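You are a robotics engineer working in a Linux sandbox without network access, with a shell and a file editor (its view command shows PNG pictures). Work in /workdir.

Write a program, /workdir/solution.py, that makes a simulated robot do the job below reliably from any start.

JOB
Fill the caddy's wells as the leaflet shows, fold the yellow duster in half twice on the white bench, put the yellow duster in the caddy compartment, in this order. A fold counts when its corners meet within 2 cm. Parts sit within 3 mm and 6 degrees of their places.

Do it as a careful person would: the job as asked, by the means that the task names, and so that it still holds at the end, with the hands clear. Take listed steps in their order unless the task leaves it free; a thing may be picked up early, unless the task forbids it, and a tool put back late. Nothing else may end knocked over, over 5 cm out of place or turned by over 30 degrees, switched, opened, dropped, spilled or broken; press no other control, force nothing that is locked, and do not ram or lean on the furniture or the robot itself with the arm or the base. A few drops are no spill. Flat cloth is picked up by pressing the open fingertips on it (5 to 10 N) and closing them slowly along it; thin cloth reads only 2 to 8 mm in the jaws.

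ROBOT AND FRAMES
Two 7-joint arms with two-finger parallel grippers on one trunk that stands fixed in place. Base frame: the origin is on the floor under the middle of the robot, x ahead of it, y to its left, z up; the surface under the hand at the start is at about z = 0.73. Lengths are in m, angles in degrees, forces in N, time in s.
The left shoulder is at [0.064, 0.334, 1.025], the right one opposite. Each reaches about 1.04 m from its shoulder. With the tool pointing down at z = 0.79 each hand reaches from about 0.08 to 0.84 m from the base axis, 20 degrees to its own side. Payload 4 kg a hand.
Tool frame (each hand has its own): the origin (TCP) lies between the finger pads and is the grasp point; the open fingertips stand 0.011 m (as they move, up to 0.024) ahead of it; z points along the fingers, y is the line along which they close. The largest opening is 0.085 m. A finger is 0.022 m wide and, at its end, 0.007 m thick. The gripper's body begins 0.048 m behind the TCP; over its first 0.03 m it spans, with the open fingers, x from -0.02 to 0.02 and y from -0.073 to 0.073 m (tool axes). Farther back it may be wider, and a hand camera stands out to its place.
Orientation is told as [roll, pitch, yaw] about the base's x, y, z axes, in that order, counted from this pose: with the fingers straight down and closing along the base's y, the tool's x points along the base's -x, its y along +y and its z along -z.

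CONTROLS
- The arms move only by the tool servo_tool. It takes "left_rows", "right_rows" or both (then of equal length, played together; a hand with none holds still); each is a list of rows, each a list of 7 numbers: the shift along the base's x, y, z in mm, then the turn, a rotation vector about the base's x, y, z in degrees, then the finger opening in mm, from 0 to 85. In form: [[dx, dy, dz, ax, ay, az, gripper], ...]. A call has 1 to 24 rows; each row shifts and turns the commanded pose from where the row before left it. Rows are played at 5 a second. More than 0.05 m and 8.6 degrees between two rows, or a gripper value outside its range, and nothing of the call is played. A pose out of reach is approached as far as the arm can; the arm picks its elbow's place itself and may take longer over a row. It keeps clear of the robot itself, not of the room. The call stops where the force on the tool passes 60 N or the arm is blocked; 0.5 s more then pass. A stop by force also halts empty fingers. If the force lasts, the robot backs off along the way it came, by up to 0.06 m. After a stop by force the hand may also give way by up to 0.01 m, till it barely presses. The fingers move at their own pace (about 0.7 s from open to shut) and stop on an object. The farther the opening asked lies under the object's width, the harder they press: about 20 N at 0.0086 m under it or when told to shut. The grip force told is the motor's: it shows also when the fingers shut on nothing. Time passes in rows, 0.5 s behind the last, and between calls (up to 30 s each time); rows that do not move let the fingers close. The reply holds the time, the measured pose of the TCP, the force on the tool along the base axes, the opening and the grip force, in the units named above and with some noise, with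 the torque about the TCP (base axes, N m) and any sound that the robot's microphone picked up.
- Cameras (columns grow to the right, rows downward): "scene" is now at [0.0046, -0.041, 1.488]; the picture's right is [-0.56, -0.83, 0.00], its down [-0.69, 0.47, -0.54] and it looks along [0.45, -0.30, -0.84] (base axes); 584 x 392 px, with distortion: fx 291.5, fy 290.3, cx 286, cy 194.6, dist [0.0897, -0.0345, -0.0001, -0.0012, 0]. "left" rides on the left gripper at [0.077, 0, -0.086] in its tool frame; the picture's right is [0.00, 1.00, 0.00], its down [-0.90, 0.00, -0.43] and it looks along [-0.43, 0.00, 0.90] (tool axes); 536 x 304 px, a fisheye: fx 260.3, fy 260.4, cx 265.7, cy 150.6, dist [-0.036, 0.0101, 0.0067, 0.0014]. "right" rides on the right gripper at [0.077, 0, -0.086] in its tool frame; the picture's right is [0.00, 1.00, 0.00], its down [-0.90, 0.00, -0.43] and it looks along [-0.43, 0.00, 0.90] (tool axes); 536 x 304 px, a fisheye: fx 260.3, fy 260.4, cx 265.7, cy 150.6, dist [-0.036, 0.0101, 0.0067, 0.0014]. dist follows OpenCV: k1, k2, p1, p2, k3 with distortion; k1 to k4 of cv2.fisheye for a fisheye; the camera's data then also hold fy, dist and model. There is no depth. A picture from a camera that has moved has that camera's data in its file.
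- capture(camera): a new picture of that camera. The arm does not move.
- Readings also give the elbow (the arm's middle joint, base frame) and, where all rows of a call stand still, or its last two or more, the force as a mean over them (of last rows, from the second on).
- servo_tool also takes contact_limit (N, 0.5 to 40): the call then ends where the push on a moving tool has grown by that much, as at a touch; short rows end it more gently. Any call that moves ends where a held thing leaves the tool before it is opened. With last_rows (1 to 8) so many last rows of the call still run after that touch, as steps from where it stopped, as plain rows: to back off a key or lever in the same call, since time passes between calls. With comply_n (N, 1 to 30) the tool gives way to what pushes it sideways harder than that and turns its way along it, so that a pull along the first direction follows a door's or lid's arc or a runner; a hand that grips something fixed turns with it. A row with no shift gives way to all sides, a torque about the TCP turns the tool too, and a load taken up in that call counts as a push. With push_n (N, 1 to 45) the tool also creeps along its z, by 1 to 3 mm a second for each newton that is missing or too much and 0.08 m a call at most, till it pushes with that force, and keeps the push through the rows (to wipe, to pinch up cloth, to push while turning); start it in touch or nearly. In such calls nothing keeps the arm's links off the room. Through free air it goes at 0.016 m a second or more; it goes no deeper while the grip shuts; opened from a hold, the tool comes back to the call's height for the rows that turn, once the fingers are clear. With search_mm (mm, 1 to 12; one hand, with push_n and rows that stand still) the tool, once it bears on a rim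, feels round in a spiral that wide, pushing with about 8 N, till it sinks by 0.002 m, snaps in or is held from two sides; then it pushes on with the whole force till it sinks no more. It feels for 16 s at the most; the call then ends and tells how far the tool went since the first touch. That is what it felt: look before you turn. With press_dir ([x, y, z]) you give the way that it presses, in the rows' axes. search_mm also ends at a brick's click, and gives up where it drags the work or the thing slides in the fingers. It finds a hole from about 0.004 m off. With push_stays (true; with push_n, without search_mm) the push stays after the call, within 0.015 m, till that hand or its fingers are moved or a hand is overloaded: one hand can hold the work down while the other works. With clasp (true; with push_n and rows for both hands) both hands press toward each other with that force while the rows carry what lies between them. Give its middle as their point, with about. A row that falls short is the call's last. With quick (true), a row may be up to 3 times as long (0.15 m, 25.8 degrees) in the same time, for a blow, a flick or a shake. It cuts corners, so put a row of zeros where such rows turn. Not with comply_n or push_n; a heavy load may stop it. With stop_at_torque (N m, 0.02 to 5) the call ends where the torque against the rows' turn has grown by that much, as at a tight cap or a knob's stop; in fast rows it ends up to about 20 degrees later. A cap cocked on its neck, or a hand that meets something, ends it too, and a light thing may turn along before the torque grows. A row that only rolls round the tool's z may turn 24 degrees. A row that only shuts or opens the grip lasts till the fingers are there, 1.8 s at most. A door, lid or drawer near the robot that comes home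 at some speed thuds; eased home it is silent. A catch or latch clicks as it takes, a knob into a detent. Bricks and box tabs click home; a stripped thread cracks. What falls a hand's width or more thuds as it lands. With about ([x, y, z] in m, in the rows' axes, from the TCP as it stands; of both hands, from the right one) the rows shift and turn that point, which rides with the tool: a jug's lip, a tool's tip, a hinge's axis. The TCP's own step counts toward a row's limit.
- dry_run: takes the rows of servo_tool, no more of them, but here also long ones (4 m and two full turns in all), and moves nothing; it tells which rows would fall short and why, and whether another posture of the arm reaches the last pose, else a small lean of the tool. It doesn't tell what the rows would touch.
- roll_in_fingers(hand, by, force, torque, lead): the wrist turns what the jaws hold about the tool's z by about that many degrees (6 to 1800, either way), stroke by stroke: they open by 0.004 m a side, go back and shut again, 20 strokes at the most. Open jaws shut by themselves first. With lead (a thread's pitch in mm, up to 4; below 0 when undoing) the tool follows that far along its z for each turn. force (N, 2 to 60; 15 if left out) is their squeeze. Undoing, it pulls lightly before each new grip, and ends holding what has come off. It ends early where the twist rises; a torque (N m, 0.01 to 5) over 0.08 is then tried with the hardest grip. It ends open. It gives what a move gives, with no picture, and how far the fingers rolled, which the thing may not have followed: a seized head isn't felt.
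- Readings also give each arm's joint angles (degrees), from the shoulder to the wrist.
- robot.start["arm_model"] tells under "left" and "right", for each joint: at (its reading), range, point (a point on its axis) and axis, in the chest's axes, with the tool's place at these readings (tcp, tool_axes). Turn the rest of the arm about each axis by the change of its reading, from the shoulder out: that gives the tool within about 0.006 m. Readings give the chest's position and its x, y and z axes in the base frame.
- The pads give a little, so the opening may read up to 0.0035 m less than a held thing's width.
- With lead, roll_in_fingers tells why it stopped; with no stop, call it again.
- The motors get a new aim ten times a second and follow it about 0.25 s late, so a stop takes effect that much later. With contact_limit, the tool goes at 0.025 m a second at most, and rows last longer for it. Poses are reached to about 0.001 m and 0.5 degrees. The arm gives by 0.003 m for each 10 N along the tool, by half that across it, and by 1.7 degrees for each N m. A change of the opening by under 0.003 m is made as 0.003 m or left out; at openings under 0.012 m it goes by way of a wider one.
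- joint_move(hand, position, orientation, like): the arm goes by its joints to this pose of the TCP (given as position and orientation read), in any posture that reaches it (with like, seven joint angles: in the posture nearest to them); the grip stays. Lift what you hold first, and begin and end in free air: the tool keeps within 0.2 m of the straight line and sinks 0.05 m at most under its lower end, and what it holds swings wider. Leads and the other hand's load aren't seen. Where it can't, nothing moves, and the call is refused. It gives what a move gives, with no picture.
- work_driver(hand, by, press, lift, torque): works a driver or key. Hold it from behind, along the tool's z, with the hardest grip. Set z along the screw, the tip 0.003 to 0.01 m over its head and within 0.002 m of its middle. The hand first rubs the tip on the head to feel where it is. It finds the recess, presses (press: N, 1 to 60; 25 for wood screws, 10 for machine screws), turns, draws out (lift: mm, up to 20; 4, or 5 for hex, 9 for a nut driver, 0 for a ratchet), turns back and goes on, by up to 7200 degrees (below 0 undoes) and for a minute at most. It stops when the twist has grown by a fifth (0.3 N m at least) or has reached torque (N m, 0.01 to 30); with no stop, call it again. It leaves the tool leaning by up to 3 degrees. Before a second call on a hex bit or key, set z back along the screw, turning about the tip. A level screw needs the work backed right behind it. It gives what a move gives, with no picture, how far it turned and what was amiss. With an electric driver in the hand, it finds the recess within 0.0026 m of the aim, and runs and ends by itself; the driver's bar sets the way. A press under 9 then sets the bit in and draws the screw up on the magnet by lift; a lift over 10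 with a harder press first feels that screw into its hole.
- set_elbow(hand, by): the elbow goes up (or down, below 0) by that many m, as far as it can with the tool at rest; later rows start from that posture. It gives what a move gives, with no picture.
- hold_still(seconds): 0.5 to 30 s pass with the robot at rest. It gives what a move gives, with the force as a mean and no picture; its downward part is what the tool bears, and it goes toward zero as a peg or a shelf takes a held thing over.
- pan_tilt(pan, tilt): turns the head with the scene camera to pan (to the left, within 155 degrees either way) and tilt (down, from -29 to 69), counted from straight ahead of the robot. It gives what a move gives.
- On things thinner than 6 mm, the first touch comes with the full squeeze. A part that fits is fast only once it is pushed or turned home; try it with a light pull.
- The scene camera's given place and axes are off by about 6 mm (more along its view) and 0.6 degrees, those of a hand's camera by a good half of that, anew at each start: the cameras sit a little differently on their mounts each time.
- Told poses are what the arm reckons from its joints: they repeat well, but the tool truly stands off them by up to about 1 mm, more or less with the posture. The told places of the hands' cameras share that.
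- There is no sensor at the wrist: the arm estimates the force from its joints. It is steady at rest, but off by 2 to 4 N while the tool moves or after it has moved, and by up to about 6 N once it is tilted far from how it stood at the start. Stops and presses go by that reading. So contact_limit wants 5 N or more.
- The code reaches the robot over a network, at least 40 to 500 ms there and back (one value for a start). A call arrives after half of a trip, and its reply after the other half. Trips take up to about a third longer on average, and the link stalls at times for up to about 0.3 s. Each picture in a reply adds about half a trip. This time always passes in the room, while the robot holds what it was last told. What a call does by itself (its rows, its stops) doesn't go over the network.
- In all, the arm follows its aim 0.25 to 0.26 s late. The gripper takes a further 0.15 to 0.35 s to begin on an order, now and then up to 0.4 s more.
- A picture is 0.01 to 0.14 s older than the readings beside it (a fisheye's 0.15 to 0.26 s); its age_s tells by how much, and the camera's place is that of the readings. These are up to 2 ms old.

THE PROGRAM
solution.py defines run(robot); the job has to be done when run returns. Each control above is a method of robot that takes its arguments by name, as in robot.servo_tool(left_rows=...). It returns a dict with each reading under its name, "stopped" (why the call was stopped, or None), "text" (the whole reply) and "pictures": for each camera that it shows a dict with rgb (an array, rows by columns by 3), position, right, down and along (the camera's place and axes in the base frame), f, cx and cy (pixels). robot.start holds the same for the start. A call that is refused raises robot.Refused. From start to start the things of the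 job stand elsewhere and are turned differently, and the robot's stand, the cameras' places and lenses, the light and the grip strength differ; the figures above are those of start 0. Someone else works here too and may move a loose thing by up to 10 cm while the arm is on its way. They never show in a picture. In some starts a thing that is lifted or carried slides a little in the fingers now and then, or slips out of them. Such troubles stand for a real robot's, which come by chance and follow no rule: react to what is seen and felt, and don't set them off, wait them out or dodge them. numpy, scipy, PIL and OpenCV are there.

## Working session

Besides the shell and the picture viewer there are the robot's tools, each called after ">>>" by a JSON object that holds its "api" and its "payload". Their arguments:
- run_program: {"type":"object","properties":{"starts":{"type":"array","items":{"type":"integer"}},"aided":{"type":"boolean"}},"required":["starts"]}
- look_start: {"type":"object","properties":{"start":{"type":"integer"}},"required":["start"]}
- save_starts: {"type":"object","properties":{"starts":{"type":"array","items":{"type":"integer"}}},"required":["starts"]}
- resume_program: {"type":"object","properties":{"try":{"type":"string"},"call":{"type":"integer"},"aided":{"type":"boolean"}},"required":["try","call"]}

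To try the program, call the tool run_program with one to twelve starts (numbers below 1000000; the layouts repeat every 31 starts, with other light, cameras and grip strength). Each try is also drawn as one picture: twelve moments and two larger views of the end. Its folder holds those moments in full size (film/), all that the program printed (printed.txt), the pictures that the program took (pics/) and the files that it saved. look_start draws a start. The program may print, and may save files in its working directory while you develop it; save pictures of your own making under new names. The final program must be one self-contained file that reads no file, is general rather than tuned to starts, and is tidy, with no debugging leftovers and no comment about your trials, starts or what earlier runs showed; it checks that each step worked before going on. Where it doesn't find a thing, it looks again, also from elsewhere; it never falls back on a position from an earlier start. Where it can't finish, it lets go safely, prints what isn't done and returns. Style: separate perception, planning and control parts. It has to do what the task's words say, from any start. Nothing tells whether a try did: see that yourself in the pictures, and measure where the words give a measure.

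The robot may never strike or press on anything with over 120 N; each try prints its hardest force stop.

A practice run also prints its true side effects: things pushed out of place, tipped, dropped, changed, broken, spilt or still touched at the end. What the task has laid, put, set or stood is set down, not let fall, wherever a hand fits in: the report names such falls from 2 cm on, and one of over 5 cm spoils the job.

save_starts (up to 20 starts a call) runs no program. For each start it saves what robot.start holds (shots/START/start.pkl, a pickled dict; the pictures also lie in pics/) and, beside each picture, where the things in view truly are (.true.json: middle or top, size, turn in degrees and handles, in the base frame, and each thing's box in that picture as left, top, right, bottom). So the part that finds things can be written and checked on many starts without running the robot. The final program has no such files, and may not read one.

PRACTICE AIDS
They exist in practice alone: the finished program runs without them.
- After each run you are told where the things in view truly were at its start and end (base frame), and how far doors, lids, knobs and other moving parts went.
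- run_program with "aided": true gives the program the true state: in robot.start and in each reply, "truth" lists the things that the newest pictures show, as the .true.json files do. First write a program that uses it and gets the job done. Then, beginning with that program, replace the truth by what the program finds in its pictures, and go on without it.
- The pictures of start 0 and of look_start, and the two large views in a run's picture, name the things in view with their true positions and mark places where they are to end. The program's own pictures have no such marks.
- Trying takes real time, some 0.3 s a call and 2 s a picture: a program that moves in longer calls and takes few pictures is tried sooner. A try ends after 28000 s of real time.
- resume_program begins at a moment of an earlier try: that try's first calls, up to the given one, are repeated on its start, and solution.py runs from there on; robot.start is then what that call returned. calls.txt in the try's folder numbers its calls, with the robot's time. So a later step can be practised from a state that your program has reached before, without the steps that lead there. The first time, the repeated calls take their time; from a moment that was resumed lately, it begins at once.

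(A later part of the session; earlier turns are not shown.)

View /workdir/runs/058_start769/film.png

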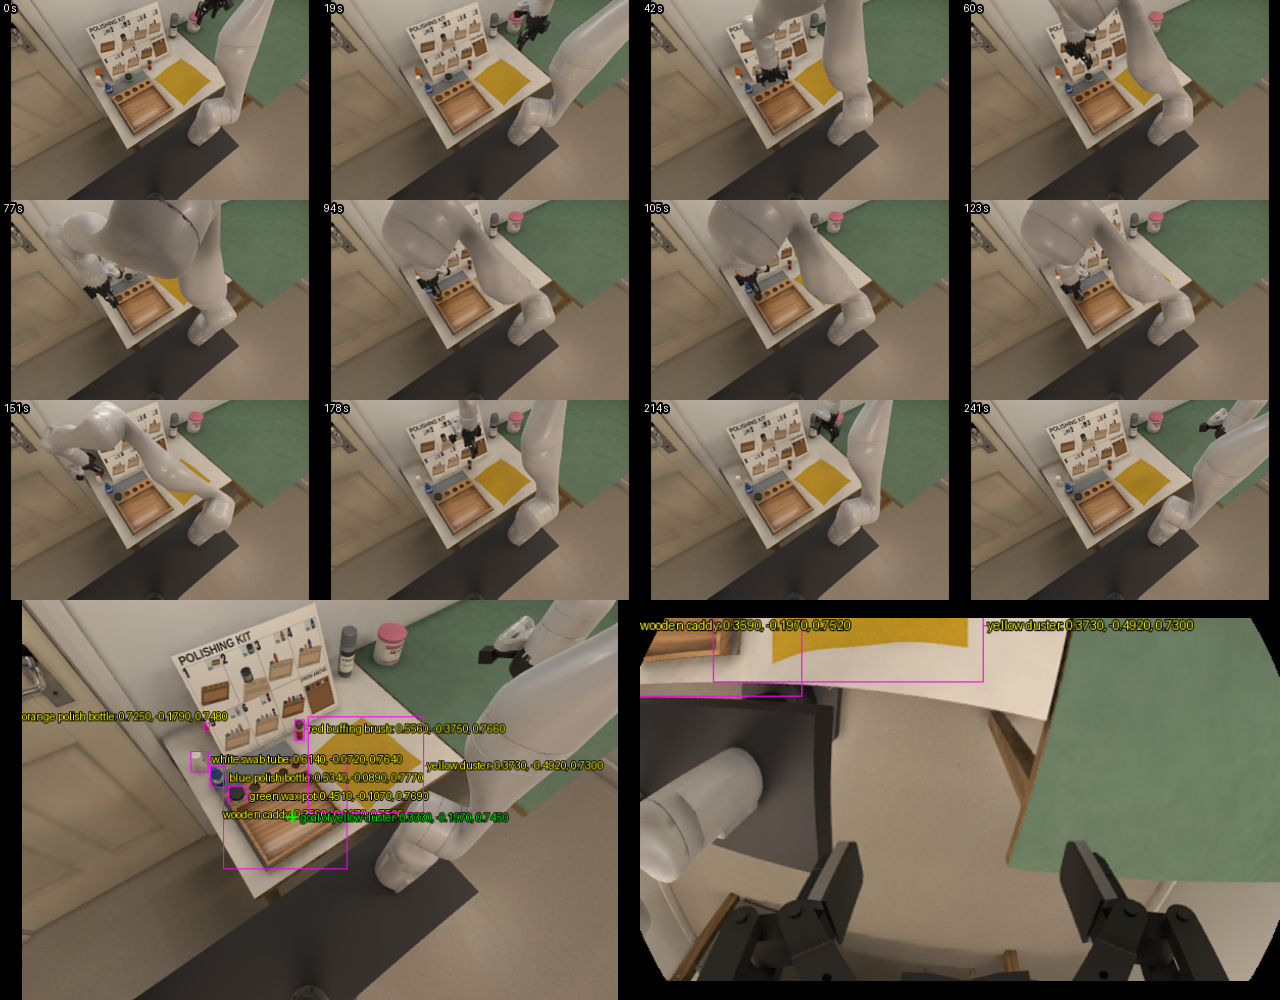

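View /workdir/runs/058_start771/film.png

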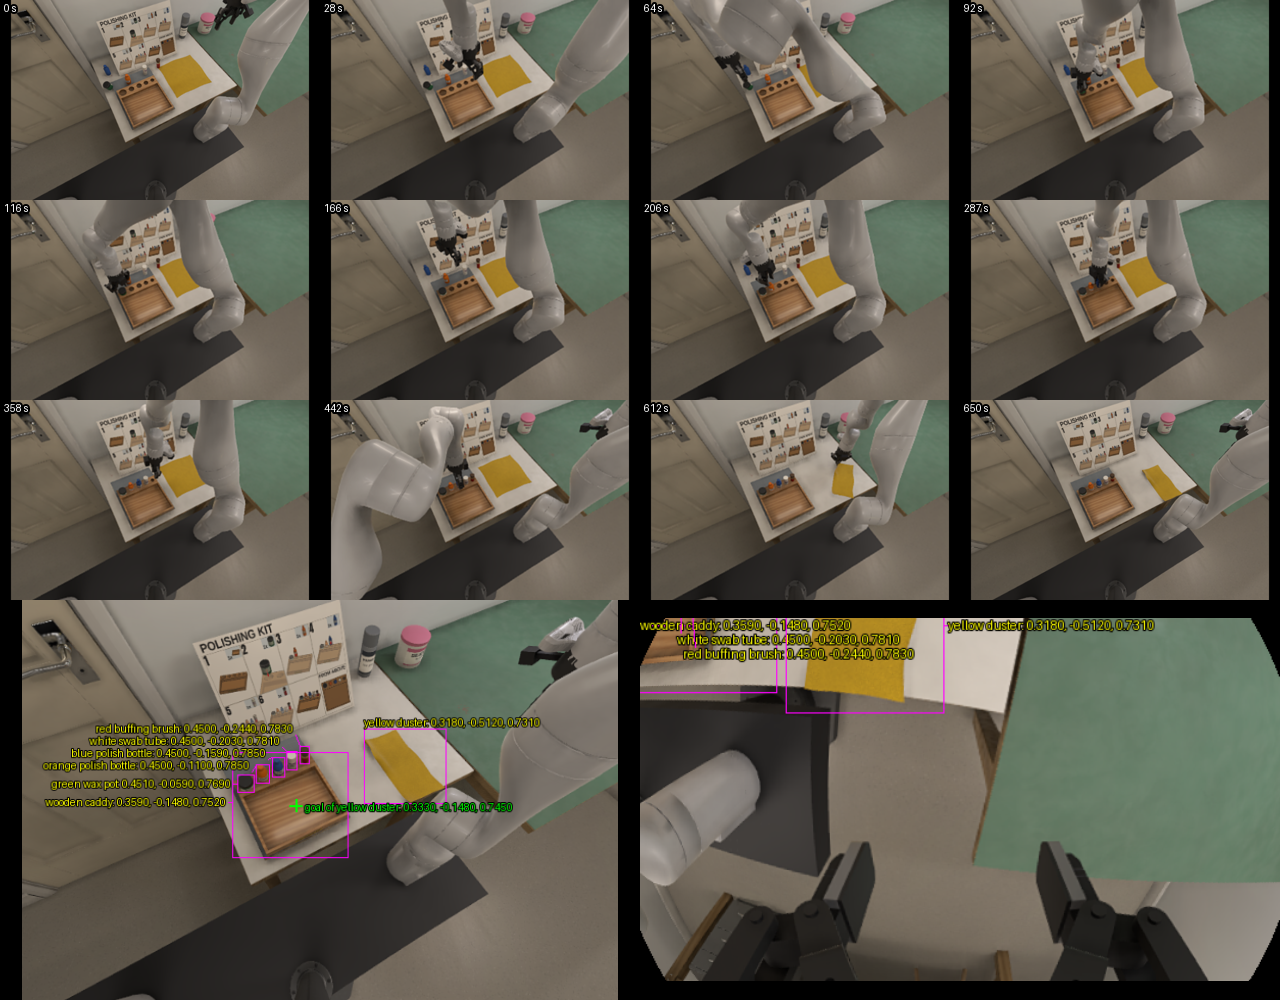

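```bash
cd /workdir && cat src/87_fold.py
```

```text
# --------------------------------------------------------------------------------------
# Control: folding and stowing the duster
# --------------------------------------------------------------------------------------

GIVE = 0.0003
ONE_LAYER = 0.0012


class Folder:
    """Folds the duster and stows it. `touch` tells, by hand, where the pinched cloth is in the tool frame."""

    def __init__(self, bench):
        self.bench, self.rig, self.scene = bench, bench.rig, bench.scene
        self.ahead, self.left = self.scene.bench.R.T[:2]
        self.sheet, self.glimpse, self.touch = None, None, {}

    def middle(self):
        return frame_of(self.sheet.corners)

    def find(self, stage, near):
        """Finds the duster's corners from over a point; the more often it has to look elsewhere, the fewer will do."""
        self.bench.use("right")
        views, aside = [], [0 * UP, 0 * UP, -self.left, self.ahead, -self.ahead, self.left]
        for way, enough in zip(aside, (4, 3, 2, 2, 2, 1)):
            views.append(self.bench.look_over(near + 0.08 * way, BENCH_TOP, (-0.035, 0.0, 0.1 + 0.6 * stage.width)))
            self.scene.bench = refine_near_edge(views, self.scene)
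            self.sheet = find_duster(views, self.scene, stage)
            log('FIND', len(views), self.sheet and (self.sheet.shown * 1, MM(self.sheet.corners), (size_errors(self.sheet, stage) * 1000).round()))
            if self.sheet is not None:
                if self.sheet.shown.sum() >= enough:
                    return
                near = (self.sheet.corners.sum(axis=0) + self.sheet.corners[~self.sheet.shown].sum(axis=0)) / (8 - self.sheet.shown.sum())
        raise Setback("the duster was not found")

    def glance(self, stage, hands):
        """Looks from where these hands are whether the duster has been moved, and if so finds it anew."""
        sheet = find_duster([self.rig.look(hand) for hand in hands], self.scene, stage)
        log('GLANCE', sheet and (sheet.shown * 1, MM(sheet.corners), lies_as_before(self.scene, sheet, self.sheet)))
        if sheet is not None and sheet.shown.all():
            self.sheet = sheet
        elif not any(lies_as_before(self.scene, sheet, before) for before in (self.sheet, self.glimpse) if sheet and before):
            self.find(stage, frame_of((sheet or self.sheet).corners).p)
        self.glimpse = sheet

    def hover(self, pinches, lift):
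        for hand, pinch in pinches.items():
            pose = pinch_pose(pinch, lift=lift)
            self.bench.travel(hand, leaned_into_reach(hand, pose.p, pose.R), pinch.width)

    def is_over(self, pinches):
        return all(length(level(self.rig.aim[hand].p - pinch_pose(pinch).p)) < 0.02
                   and length(turn_vector(self.rig.aim[hand].R @ pinch_pose(pinch).R.T)) < 0.3 for hand, pinch in pinches.items())

    def set_on(self, pinches, force):
        """Sets the open fingertips on the cloth with this force, and tells how high each hand is then aimed."""
        rig = self.rig
        rig.move({hand: pinch_pose(pinch, lift=0.03) for hand, pinch in pinches.items()})
        rig.move({hand: pinch_pose(pinch, lift=0.004) for hand, pinch in pinches.items()}, 0.012)
        rig.settle(*pinches)
        rig.move({hand: pinch_pose(pinch, lift=0.003) for hand, pinch in pinches.items()})
        rig.press(list(pinches), force, rows=6)
        lifts = {hand: rig.pose[hand].p[2] - pinch_pose(pinch).p[2] - GIVE * force for hand, pinch in pinches.items()}
        log('PRESS', [(round(lifts[hand] * 1000, 1), round(tilt_of(pinch)), rig.force(hand)[2]) for hand, pinch in pinches.items()])
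        rig.aim.update({hand: pinch_pose(pinch, lift=lifts[hand]) for hand, pinch in pinches.items()})
        return lifts

    def pinch(self, pinches, force):
        """Closes the fingers slowly along the cloth, easing off for the last of it, and tells the poses of what they hold."""
        rig, last = self.rig, 0.012
        lifts = self.set_on(pinches, force)
        width = max(pinch.width for pinch in pinches.values())
        openings = np.linspace(width, last, round((width - last) / 0.007) + 1)
        for wider, opening in zip(openings, openings[1:]):
            poses = {hand: pinch_pose(pinch, opening, lifts[hand]) for hand, pinch in pinches.items()}
            rig.play({hand: [(pose, wider), (pose, opening)] for hand, pose in poses.items()})
        log('GATHERED', [rig.force(hand) for hand in pinches])
        eased = {hand: moved(poses[hand], UP * (GIVE * force + 0.001)) for hand in pinches}
        if rig.play({hand: [(pose, last), (pose, 0.0), (pose, 0.0)] for hand, pose in eased.items()}):
            rig.play({hand: [(pose, 0.0)] * 2 for hand, pose in eased.items()})
        for _ in range(5):
            before = [rig.width(hand) for hand in pinches]
            rig.wait(1.0)
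            if np.allclose(before, [rig.width(hand) for hand in pinches], atol=0.0003):
                break
        log('FIRM', [rig.width(hand) * 1000 for hand in pinches])
        self.touch = {hand: local_to(rig.aim[hand], pinch.anchor) for hand, pinch in pinches.items()}
        return self.held()

    def held(self):
        return {hand: Pose(place(self.rig.aim[hand], touch), self.rig.aim[hand].R) for hand, touch in self.touch.items()}

    def holds(self):
        return all(self.rig.width(hand) > ONE_LAYER for hand in self.touch)

    def carry(self, stations, step=0.012, floor=LOWEST_FINGER):
        stopped = self.rig.follow(carrying(self.touch, stations, step, floor))
        if stopped or not self.holds():
            raise Setback(f"the duster was not carried through: {stopped or 'it left the fingers'}")

    def release(self, hand, opening, away):
        """Opens the fingers a little and slides them out of the cloth."""
        rig = self.rig
        del self.touch[hand]
        rise = max(lowest(rig.aim[hand], 0.003) - lowest(rig.aim[hand], opening), 0.0)
        rig.play({hand: [(moved(rig.aim[hand], UP * rise), opening)] * 3})
        rig.shift([hand], away, 0.008)
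        rig.move({hand: leaned_into_reach(hand, rig.aim[hand].p + UP * 0.06, rig.aim[hand].R)}, 0.02)

    def unpinch(self, pinches):
        """Spreads out again what the fingers have gathered."""
        rig, self.touch = self.rig, {}
        rig.move({hand: pinch_pose(pinch, 0.0, -0.002) for hand, pinch in pinches.items()})
        rig.play({hand: [(pinch_pose(pinch, opening, -0.002), opening) for opening in np.linspace(0.008, pinch.width + 0.012, 12)]
                  for hand, pinch in pinches.items()})
        rig.shift(list(pinches), UP * 0.04)

    def slide(self, stage, pinch, frames):
        """Slides the duster through frames under two fingertips, unless it turns out to have been moved meanwhile."""
        rig, hand = self.rig, "right"
        self.bench.use(hand)
        self.hover({hand: pinch}, 0.12)
        self.glance(stage, [hand])
        if length(self.middle().p - frames[0].p) > 0.01 or not self.is_over({hand: pinch}):
            return False
        self.set_on({hand: pinch}, 6)
        stopped = rig.follow({hand: in_rows(sliding(rig.aim[hand], frames), 0.008)})
        rig.shift([hand], UP * 0.03, 0.01)
        if stopped:
            raise Setback(f"the duster could not be slid along: {stopped}")
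        self.find(stage, frames[-1].p)
        rel('twisted' if len(frames) > 5 else 'dragged')
        return True

    def draw(self, stage, by, lead=0.07):
        """Slides the duster along, with the fingertips this far ahead of its middle unless it is folded small."""
        frames = [moved(self.middle(), share * by) for share in (0.0, 0.5, 1.0)]
        pinch = drag_pinch(low_terrain(self.scene), "right", frames, 0.0 if stage is QUARTERED else lead)
        if pinch is None:
            raise Setback("the duster is out of reach")
        self.slide(stage, pinch, frames)

    def draw_into_place(self):
        """Slides the flat duster to where both hands can take it well."""
        scene = self.scene
        for attempt in range(5):
            frame = self.middle()
            spot = folding_spot(scene, frame)
            if spot is None:
                raise Setback("there is no room to fold the duster")
            terrain = low_terrain(scene)
            log('SPOT', MM(frame.p), MM(spot.p), spot_cost(scene, terrain, frame), spot_cost(scene, terrain, spot))
            if spot_cost(scene, terrain, frame) < spot_cost(scene, terrain, spot) + 2 + 2 * attempt:
                return
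            self.draw(FLAT, spot.p - frame.p)

    def take_ridge(self):
        """Pinches the middle line of the flat duster at both ends, and tells the poses of what the fingers hold."""
        rig, scene = self.rig, self.scene
        for attempt in range(6):
            self.draw_into_place()
            before = self.middle()
            pinches = ridge_pinches(low_terrain(scene), before)
            if pinches is None:
                continue
            try:
                self.hover(dict(reversed(pinches.items())), 0.11)
            except Setback as setback:
                print(f"yellow duster: {setback}")
                self.bench.park_both("right")
                continue
            self.glance(FLAT, HANDS)
            rel('flat')
            pinches = ridge_pinches(low_terrain(scene), self.middle())
            if pinches is None or not self.is_over(pinches):
                continue
            held = self.pinch(pinches, 6)
            sides = np.array([flanks(rig.look(hand), pinch.anchor, unit(level(self.middle().p - pinch.anchor))) for hand, pinch in pinches.items()])
            log('FLANKS', sides.ravel() * 1000)
            rel('pinched', pinches)
            if self.holds() and not np.any(abs(np.diff(sides)) > 0.009 + 0.001 * attempt):
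                return held
            self.unpinch(pinches)
        raise Setback("the duster's middle could not be pinched up")

    def fold_once(self):
        rig, scene = self.rig, self.scene
        self.bench.use("left")
        self.find(FLAT, place(scene.bench, [-0.09, -0.15, 0.0]))
        self.take_ridge()
        self.carry({hand: [pose, moved(pose, UP * 0.02)] for hand, pose in self.held().items()}, 0.004)
        for stations in ridge_ways(scene, self.held()):
            if rig.would_reach(carrying(self.touch, stations)):
                break
        else:
            raise Setback("there is no way to lay the duster down")
        self.carry(stations)
        self.release("left", 0.022, self.ahead * 0.02 + UP * 0.004)
        self.bench.park("left")
        rel('fold1')
        way = swing_way(scene, self.held()["right"])
        self.carry({"right": way}, 0.008)
        self.release("right", 0.022, self.left * 0.015 + UP * 0.004)
        self.find(HALVED, way[-1].p - 0.11 * self.ahead - 0.046 * self.left)
        rel('swung')
        self.smooth_strip()
        self.check_size(HALVED)

    def smooth_strip(self):
        """Draws the halved duster on by its far end if a pleat shortens it."""
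        for _ in range(2):
            if size_errors(self.sheet, HALVED)[::2].min() < -0.025:
                self.draw(HALVED, 0.05 * self.ahead, 0.09)

    def check_size(self, stage):
        log('SIZE', (size_errors(self.sheet, stage) * 1000).round())
        errors = size_errors(self.sheet, stage)
        if errors.max() > 0.028 or errors.min() < -0.04:
            raise Setback("the duster's corners don't meet")

    def draw_to_edge(self, stage):
        """Sees to it that the duster's near side stands out over the bench's edge, and tells the grips that fit it."""
        for attempt in range(6):
            frame = near_side(self.sheet, stage)
            by, grips = way_to_edge(self.scene, frame.p, stage), edge_grips(self.scene, frame)
            log('TO EDGE', by @ self.scene.bench.R * 1000)
            if abs(by @ self.ahead) < 0.004 + 0.001 * attempt and grips:
                return grips
            self.draw(stage, by)
        raise Setback("the duster could not be brought to the bench's edge")

    def turn_round(self, hand):
        """Turns the folded duster round, so that its open ends come to the bench's edge."""
        terrain = low_terrain(self.scene)
        for _ in range(5):
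            frame = self.middle()
            by = way_to_edge(self.scene, frame.p - QUARTERED.depth / 2 * self.ahead + ASIDE * self.left, QUARTERED)
            plan = half_turn(terrain, hand, frame, frame.p + by) or half_turn(terrain, hand, frame, frame.p)
            if plan is None:
                self.draw(QUARTERED, (place(self.scene.bench, [-0.22, -0.2, 0.0]) - frame.p) / 2)
            elif self.slide(QUARTERED, *plan):
                return
        raise Setback("the folded duster could not be turned round")

    def take_by_faces(self, hand, stage, plan):
        """Takes the duster by its near side, and tells the grip and the way on from it.

        plan pairs the grips that fit with their ways on, the best first.
        """
        rig, touch = self.rig, {hand: FACES_TOUCH}
        for _ in range(4):
            for grip, way in plan(self.draw_to_edge(stage)):
                down = way_in(grip)
                self.bench.travel(hand, leaned_into_reach(hand, down[0].p + UP * 0.06, down[0].R, FACES_TOUCH), FACES_WIDTH)
                rig.rearrange(hand)
                if rig.would_reach(carrying(touch, {hand: down + way}, floor=0.0)):
                    break
            else:
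                raise Setback("there is no way to take the duster at the bench's edge")
            before = self.middle().p
            self.glance(stage, [hand])
            if length(self.middle().p - before) > 0.008 or length(rig.aim[hand].p - down[0].p) > 0.1:
                continue
            log('FACES', MM(grip.point), grip[2:], grip.forward @ self.scene.bench.R, round(least_bend(way)), MM(way[-1].p), round(np.degrees(np.arcsin(-way[-1].R[2, 2]))))
            stopped = rig.follow(carrying(touch, {hand: down[:3]}, 0.03, 0.0))
            rig.settle(hand)
            log('LOW', stopped, np.round(rig.reply['right_joint angles']), rig.force(hand))
            rel('low')
            stopped = stopped or rig.follow(carrying(touch, {hand: down[2:]}, 0.01, 0.0))
            for opening in (0.03, 0.014, 0.0, 0.0):
                stopped = stopped or rig.grip([hand], opening, 1)
            pushed_back = length(rig.pose[hand].p - rig.aim[hand].p) > 0.006
            log('CLAMP', stopped, rig.width(hand) * 1000, rig.force(hand), length(rig.pose[hand].p - rig.aim[hand].p) * 1000)
            rel('clamped')
            if not stopped and not pushed_back and rig.width(hand) > ONE_LAYER:
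                self.touch = touch
                return grip, way
            rig.grip([hand], FACES_WIDTH)
            rig.follow(carrying(touch, {hand: [Pose(place(rig.aim[hand], FACES_TOUCH), rig.aim[hand].R)] + down[2::-1]}, 0.02, 0.0))
            rig.settle(hand)
            self.find(stage, before)
        raise Setback("the duster could not be taken at the bench's edge")

    def far_end(self):
        return self.sheet.corners[1:3].mean(axis=0)

    def fold_again(self):
        """Turns the strip's near end over; from the top of its arch it looks where the far corner has got to."""
        hand, terrain = "right", low_terrain(self.scene)

        def plan(grips):
            return best_first([(0, grip, way) for grip in grips if (way := folding_way(terrain, hand, grip, self.far_end()))])

        grip, way = self.take_by_faces(hand, HALVED, plan)
        self.carry({hand: way[:2]}, 0.008, 0.0)
        self.carry({hand: way[1:4]}, floor=0.0)
        guess = self.sheet.corners[1] + level(way[-1].p - grip.point) - fold_span(grip, self.far_end()) * grip.forward
        corner = corner_near(self.rig.look(hand), self.scene, guess, grip.forward + np.cross(grip.forward, UP))
        log('CORNER', MM(guess), MM(corner), (corner - guess) @ self.scene.bench.R * 1000); rel('arch')
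        way[4:] = onto_corner(way[4:], grip, corner - guess)
        self.carry({hand: way[3:5]}, floor=0.0)
        self.carry({hand: way[4:]}, 0.008, BENCH_TOP + 0.0055)
        rel('laid2'); log('JOINTS', np.round(self.rig.reply['right_joint angles']), self.rig.reply['right_elbow'], MM(way[-1].p))
        self.release(hand, 0.022, grip.forward * 0.035 + UP * 0.015)
        self.find(QUARTERED, way[-1].p - 0.045 * grip.forward)
        rel('fold2')
        self.check_size(QUARTERED)

    def stow(self):
        rig, scene, hand = self.rig, self.scene, "right"

        def plan(grips):
            return best_first([(onward[0], grip, way_up(grip)) for grip in grips
                               if (onward := next(stowing_ways(scene, hand, grip, way_up(grip)[-1]), None))])

        self.turn_round(hand)
        grip, up = self.take_by_faces(hand, QUARTERED, plan)
        self.carry({hand: up}, floor=0.0)
        log('LIFTED', rig.width(hand) * 1000)
        rel('hang3')
        for _ in range(3):
            way, away = self.way_into_caddy(hand, grip)
            self.carry({hand: way[:6]}, 0.02, 0.0)
            astray = self.bench.follow_caddy(past_duster(rig.look(hand)))
            log('CADDY', astray * 1000)
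            if astray < 0.006:
                break
        else:
            raise Setback("the caddy does not stay in its place")
        self.carry({hand: way[5:]}, 0.008, CADDY_FLOOR + 0.003)
        rel('laid'); log('JOINTS', np.round(self.rig.reply['right_joint angles']), self.rig.reply['right_elbow'])
        self.release(hand, 0.016, away)
        self.find(STOWED, place(scene.caddy, rectangle(*COMPARTMENT).mean(axis=0)))
        rel('end')
        if not within(scene.caddy, COMPARTMENT, self.sheet.corners, 0.012).all():
            raise Setback("the duster does not lie inside the compartment")
        self.check_size(STOWED)

    def way_into_caddy(self, hand, grip):
        """The gentlest way into the compartment that the arm can follow, and the shift that frees the fingers after it."""
        for _ in range(2):
            for _, way, forward in stowing_ways(self.scene, hand, grip, self.held()[hand]):
                away = -forward * 0.03 + UP * 0.015
                if self.rig.would_reach(carrying(self.touch, {hand: way + [moved(way[-1], away), moved(way[-1], away + UP * 0.06)]}, floor=0.0)):
                    log('STOW', forward @ self.scene.bench.R, np.degrees(np.arcsin(-way[-1].R[2, 2])))
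                    return way, away
            self.bench.unwind(hand)
        raise Setback("there is no way to lay the duster in the compartment")

    def let_go(self):
        """Lays down on the bench what the hands still hold, and opens them."""
        held = self.held()
        if not held:
            return
        middle = np.mean([pose.p for pose in held.values()], axis=0)
        x, y, _ = local_to(self.scene.bench, middle)
        spot = place(self.scene.bench, [np.clip(x, -0.2, -0.1), np.clip(y, -0.23, -0.13), 0.01])
        over = level(spot, max(middle[2], BENCH_TOP + 0.02 + 1.5 * min(length(level(spot - middle)), 0.12)))
        stations = {hand: [moved(pose, point - middle) for point in (middle, level(middle, over[2]), over, spot)] for hand, pose in held.items()}
        self.rig.follow(carrying(self.touch, stations), contact_limit=15)
        for hand in held:
            self.release(hand, 0.03, UP * 0.02)
```

```bash
cd /workdir && cat src/80_rig.py && cat src/90_run.py
```

```text
# --------------------------------------------------------------------------------------
# Control: the arms and their cameras
# --------------------------------------------------------------------------------------

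MOST_ROWS = 24
DOWN = [0.0, 0.0, -1.0]
TOOL_AT_ZERO = [-1.0, 1.0, -1.0]


class Setback(Exception):
    """A step did not work; the message tells which."""


class Rig:
    """Both arms, with what they read and what they were last told."""

    def __init__(self, robot):
        self.robot = robot
        self._read(robot.start)
        self.aim = dict(self.pose)
        self.opening = {hand: min(self.width(hand), WIDE_OPEN) for hand in HANDS}
        self.mount = {hand: np.zeros(6) for hand in HANDS}
        self.at_rest = True

    def _read(self, reply):
        self.reply = reply
        self.pose = {hand: Pose(np.array(reply[hand + "_position"]),
                                Rotation.from_euler("xyz", reply[hand + "_orientation"], degrees=True).as_matrix()
                                * TOOL_AT_ZERO) for hand in HANDS}

    def _act(self, reply):
        self._read(reply)
        self.at_rest = False

    def width(self, hand):
        return self.reply[hand + "_gripper_width"]

    def last_joint(self, hand):
        return np.radians(self.reply[hand + "_joint angles"][6]) * -SIDE[hand]

    def wait(self, seconds=0.5):
        self._read(self.robot.hold_still(seconds=seconds))

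    def turn_head(self, pan, tilt):
        self._read(self.robot.pan_tilt(pan=pan, tilt=tilt))
        self.wait()

    def rest(self):
        """Waits until neither the arms nor the fingers move."""
        for _ in range(6):
            if self.at_rest:
                break
            before = {hand: (self.pose[hand], self.width(hand)) for hand in HANDS}
            self.wait()
            self.at_rest = all(length(self.pose[hand].p - pose.p) < 0.0008 and abs(self.width(hand) - width) < 0.0005
                               and length(turn_vector(self.pose[hand].R @ pose.R.T)) < 0.006
                               for hand, (pose, width) in before.items())

    def settle(self, *hands):
        """In free air: takes the poses reached as the ones to go on from."""
        self.rest()
        self.aim.update({hand: self.pose[hand] for hand in hands})

    def view_of(self, camera, picture):
        if camera not in HANDS:
            return View(picture)
        return View(picture, self.pose[camera], self.width(camera), self.mount[camera])

    def look(self, camera):
        self.rest()
        return self.view_of(camera, self.robot.capture(camera=camera)["pictures"][camera])

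    def _rows(self, hand, track):
        lasts = [self.aim[hand]] + [pose for pose, _ in track]
        return [np.r_[(pose.p - last.p) * 1000, np.degrees(turn_vector(pose.R @ last.R.T)), opening * 1000].tolist()
                for last, (pose, opening) in zip(lasts, track)]

    def _astray(self, hands):
        return any(length(self.pose[hand].p - self.aim[hand].p) > 0.009
                   or length(turn_vector(self.pose[hand].R @ self.aim[hand].R.T)) > 0.08 for hand in hands)

    def play(self, tracks, **options):
        """Plays lists of (pose, opening) by hand, and tells why they were stopped, if they were."""
        tracks = playable(self.aim, tracks)
        for first in range(0, max(map(len, tracks.values())), MOST_ROWS):
            piece = {hand: track[first:first + MOST_ROWS] for hand, track in tracks.items()}
            self._act(self.robot.servo_tool(**{hand + "_rows": self._rows(hand, piece[hand]) for hand in piece}, **options))
            for hand in piece:
                self.aim[hand], self.opening[hand] = piece[hand][-1]
            stopped = self.reply["stopped"]
            if not stopped and "push_n" not in options and self._astray(tracks):
                self.rest()
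                stopped = "the arm fell short" if self._astray(tracks) else None
            if stopped:
                self.aim.update({hand: self.pose[hand] for hand in tracks})
                return stopped
        return None

    def follow(self, ways, opening=None, **options):
        """Plays lists of poses by hand, with one more row at the end for the arm to catch up."""
        return self.play({hand: [(pose, self.opening[hand] if opening is None else opening) for pose in way + way[-1:]]
                          for hand, way in ways.items()}, **options)

    def move(self, goals, step=ROW_SHIFT, opening=None, **options):
        """Straight to nearby poses."""
        return self.follow({hand: in_rows([self.aim[hand], goal], step) for hand, goal in goals.items()}, opening, **options)

    def shift(self, hands, by, step=ROW_SHIFT, **options):
        return self.move({hand: moved(self.aim[hand], by) for hand in hands}, step, **options)

    def grip(self, hands, opening, rows=2, **options):
        return self.play({hand: [(self.aim[hand], opening)] * rows for hand in hands}, **options)

    def press(self, hands, force, rows=2, **options):
        """Creeps straight down until the tools push with this force, and goes on from where they end."""
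        self.play({hand: [(self.aim[hand], self.opening[hand])] * rows for hand in hands}, push_n=force, press_dir=DOWN, **options)
        self.aim.update({hand: self.pose[hand] for hand in hands})

    def is_awry(self, hand):
        """Whether the arm has worked itself into a posture with the elbow out or the wrist bent backward."""
        joints = self.reply[hand + "_joint angles"]
        return abs(joints[2]) > 35 or abs(joints[4]) > 45 or joints[5] < 0

    def swing_to(self, hand, pose):
        """In free air: goes by the joints to a pose, with the elbow up. Tells whether the robot would."""
        bearing, roll = -SIDE[hand] * np.degrees([heading(shoulder_to_wrist(hand, pose)), wrist_roll(hand, pose)])
        angles = Rotation.from_matrix(pose.R * TOOL_AT_ZERO).as_euler("xyz", degrees=True)
        log('SWING', hand, np.round(self.reply[hand + '_joint angles']))
        try:
            self._act(self.robot.joint_move(hand=hand, position=pose.p.tolist(), orientation=angles.tolist(),
                                            like=[bearing, 25.0, 0.0, 100.0, 0.0, 55.0, roll]))
        except self.robot.Refused:
            log('REFUSED', _tb.format_exc()[-200:].replace('\n', ' | '))
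            return False
        self.settle(hand)
        log('SWUNG', hand, np.round(self.reply[hand + "_joint angles"]))
        return True

    def rearrange(self, hand):
        """In free air: brings an arm that is awry back to having its elbow up."""
        if self.is_awry(hand) and not self.swing_to(hand, self.aim[hand]):
            self._act(self.robot.set_elbow(hand=hand, by=0.4))
            self.settle(hand)

    def corrected(self, hand, goal):
        """The aim for a nearby pose, allowing for what the arm at rest now misses its aim by."""
        aim, pose = self.aim[hand], self.pose[hand]
        return Pose(goal.p + aim.p - pose.p, goal.R @ pose.R.T @ aim.R)

    def would_reach(self, ways):
        """Whether the robot expects to follow these lists of poses from where it stands."""
        count = max(map(len, ways.values()))
        picks = np.unique(np.linspace(0, count - 1, MOST_ROWS).round().astype(int))
        rows = {hand + "_rows": self._rows(hand, [(way[min(k, len(way) - 1)], self.opening[hand]) for k in picks])
                for hand, way in ways.items()}
        return not any("would fall short" in key for key in self.robot.dry_run(**rows))
# --------------------------------------------------------------------------------------
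# The job
# --------------------------------------------------------------------------------------

STEPS = ("fill the caddy's wells", "fold the duster in half", "fold it in half again", "put it in the compartment")


def worked(step, *arguments):
    """Does a step and tells whether it worked; if it didn't, prints why."""
    try:
        step(*arguments)
    except Exception as trouble:
        log('EXC', _tb.format_exc()[-700:].replace('\n', ' | '))
        print(f"Stopped: {trouble}")
        return False
    return True


def run(robot):
    bench, undone = Bench(robot), list(STEPS)
    if worked(bench.find_scene):
        filler, folder = Filler(bench), Folder(bench)
        for step in (filler.fill_all, folder.fold_once, folder.fold_again, folder.stow):
            if not worked(step):
                break
            undone.pop(0)
        worked(filler.get_rid)
        worked(folder.let_go)
        if not undone and not worked(filler.check_all):
            undone.append(STEPS[0])
        for hand in HANDS:
            worked(bench.park, hand)
    print("Not done: " + "; ".join(undone) if undone else "Done.")
```

```bash
cd /workdir && ls runs/058_*/ | head -30; d=$(ls -d runs/058_*771* | head -1); echo $d; tail -25 $d/log.txt | cut -c1-260; tail -20 $d/calls.txt | cut -c1-300
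```

```text
runs/058_start747/:
calls.txt
film
film.png
log.txt
pics
printed.txt
solution.py
v_000_left.pkl
v_000_right.pkl
v_000_scene.pkl
v_012_left.pkl
v_015_left.pkl
v_018_left.pkl
v_021_left.pkl
v_025_left.pkl
v_029_left.pkl
v_033_left.pkl
v_037_left.pkl
v_041_left.pkl
v_045_left.pkl
v_052_left.pkl
v_061_left.pkl
v_069_left.pkl
v_075_left.pkl
v_079_left.pkl
v_092_left.pkl
v_096_left.pkl
v_108_left.pkl
v_114_left.pkl
runs/058_start771
 572.8 GATHERED [array([ 0. , -1.1,  6.3]), array([1.4, 1.1, 3.7])]
 576.4 FIRM [1.9, 1.9]
 577.6 FLANKS [107.5 105.  108.  107.5]
 577.6 REL pinched (-273 8 1) (-283 -242 1) (-63 -251 1) (-57 -1 1) max 334 top 18 [105, 111, 111, 109]
 598.7 TRAVEL 411 left [0.175 0.021 1.   ] 0 -80 [ 50.   7. -22. 108.   3.  65.  77.] 
 598.7 SWING left [ 50.   7. -22. 108.   3.  65.  77.]
 605.9 SWUNG left [-64.   6.   6. 109.  -1.  65.  81.]
 605.9 REL fold1 (-284 -115 1) (-279 -364 1) (-263 -364 1) (-275 -115 1) max 250 top 23 gap 15
 624.8 TRAVEL 421 right [ 0.326 -0.541  0.904] 0 -41 [-26.  16.  16. 118.  -6.  47. -35.] 
 625.9 FIND 1 (array([1, 1, 1, 0]), '(-296 -235) (-48 -240) (-40 -110) (-293 -110)', array([-2.,  6.,  3.,  2.]))
 627.3 TRAVEL 424 right [ 0.31  -0.525  0.904] 0 -42 [-24.  13.  16. 122.  -5.  46. -36.] 
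 628.4 FIND 2 (array([1, 1, 1, 1]), '(-296 -235) (-48 -241) (-39 -111) (-290 -106)', array([-3.,  6.,  1.,  6.]))
 628.4 REL swung (-297 -235 1) (-47 -241 1) (-48 -227 1) (-296 -225 1) max 250 top 15 gap 14
 628.4 SIZE [-3.  6.  1.  6.]
 628.4 TO EDGE [-28.2063 -22.8086   0.    ]
 634.1 TRAVEL 428 right [ 0.275 -0.546  0.867] 0 84 [-51.  16.  -7. 127.   3.  37.  80.] 
 635.2 GLANCE (array([1, 0, 0, 1]), '(-297 -235) (-47 -244) (-41 -120) (-291 -108)', np.True_)
 642.2 PRESS [(np.float64(-2.7), 0, np.float64(7.5))]
 642.2 STOP 436 servo_tool stopped in row 3 (right hand): the held thing left the tool; the commanded pose is now the measured one
 645.1 SETBACK the duster could not be slid along: stopped in row 3 (right hand): the held thing left the tool; the commanded pose is now the measured one
 645.1 EXC  plan) |                 ~~~~~~~~~~~~~~~~~~^^^^^^^^^^^^^^^^^^^^ |   File "solution.py", line 2719, in take_by_faces |     for grip, way in plan(self.draw_to_edge(stage)): |                           ~~~~~~~~~~~~~~~~~^^^^^^^ |   File "solution.py", l
 647.2 TRAVEL 438 right [ 0.281 -0.576  1.   ] 0 80 [-56.   6.  -8. 109.   1.  65.  79.] 
 647.2 SWING right [-56.   6.  -8. 109.   1.  65.  79.]
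 649.8 SWUNG right [-68.   6.   3. 109.  -0.  65.  81.]
 649.8 END cpu 28
421 624.8 s servo_tool
422 625.9 s hold_still
423 626.1 s capture
424 627.3 s servo_tool
425 628.4 s hold_still
426 628.5 s capture
427 630.2 s servo_tool
428 634.1 s servo_tool
429 635.2 s hold_still
430 635.3 s capture
431 636.9 s servo_tool
432 638.3 s servo_tool
433 639.4 s hold_still
434 640.4 s servo_tool
435 642.2 s servo_tool
436 643.7 s servo_tool
437 645.1 s servo_tool
438 647.2 s servo_tool
439 648.7 s joint_move
440 649.8 s hold_still
```

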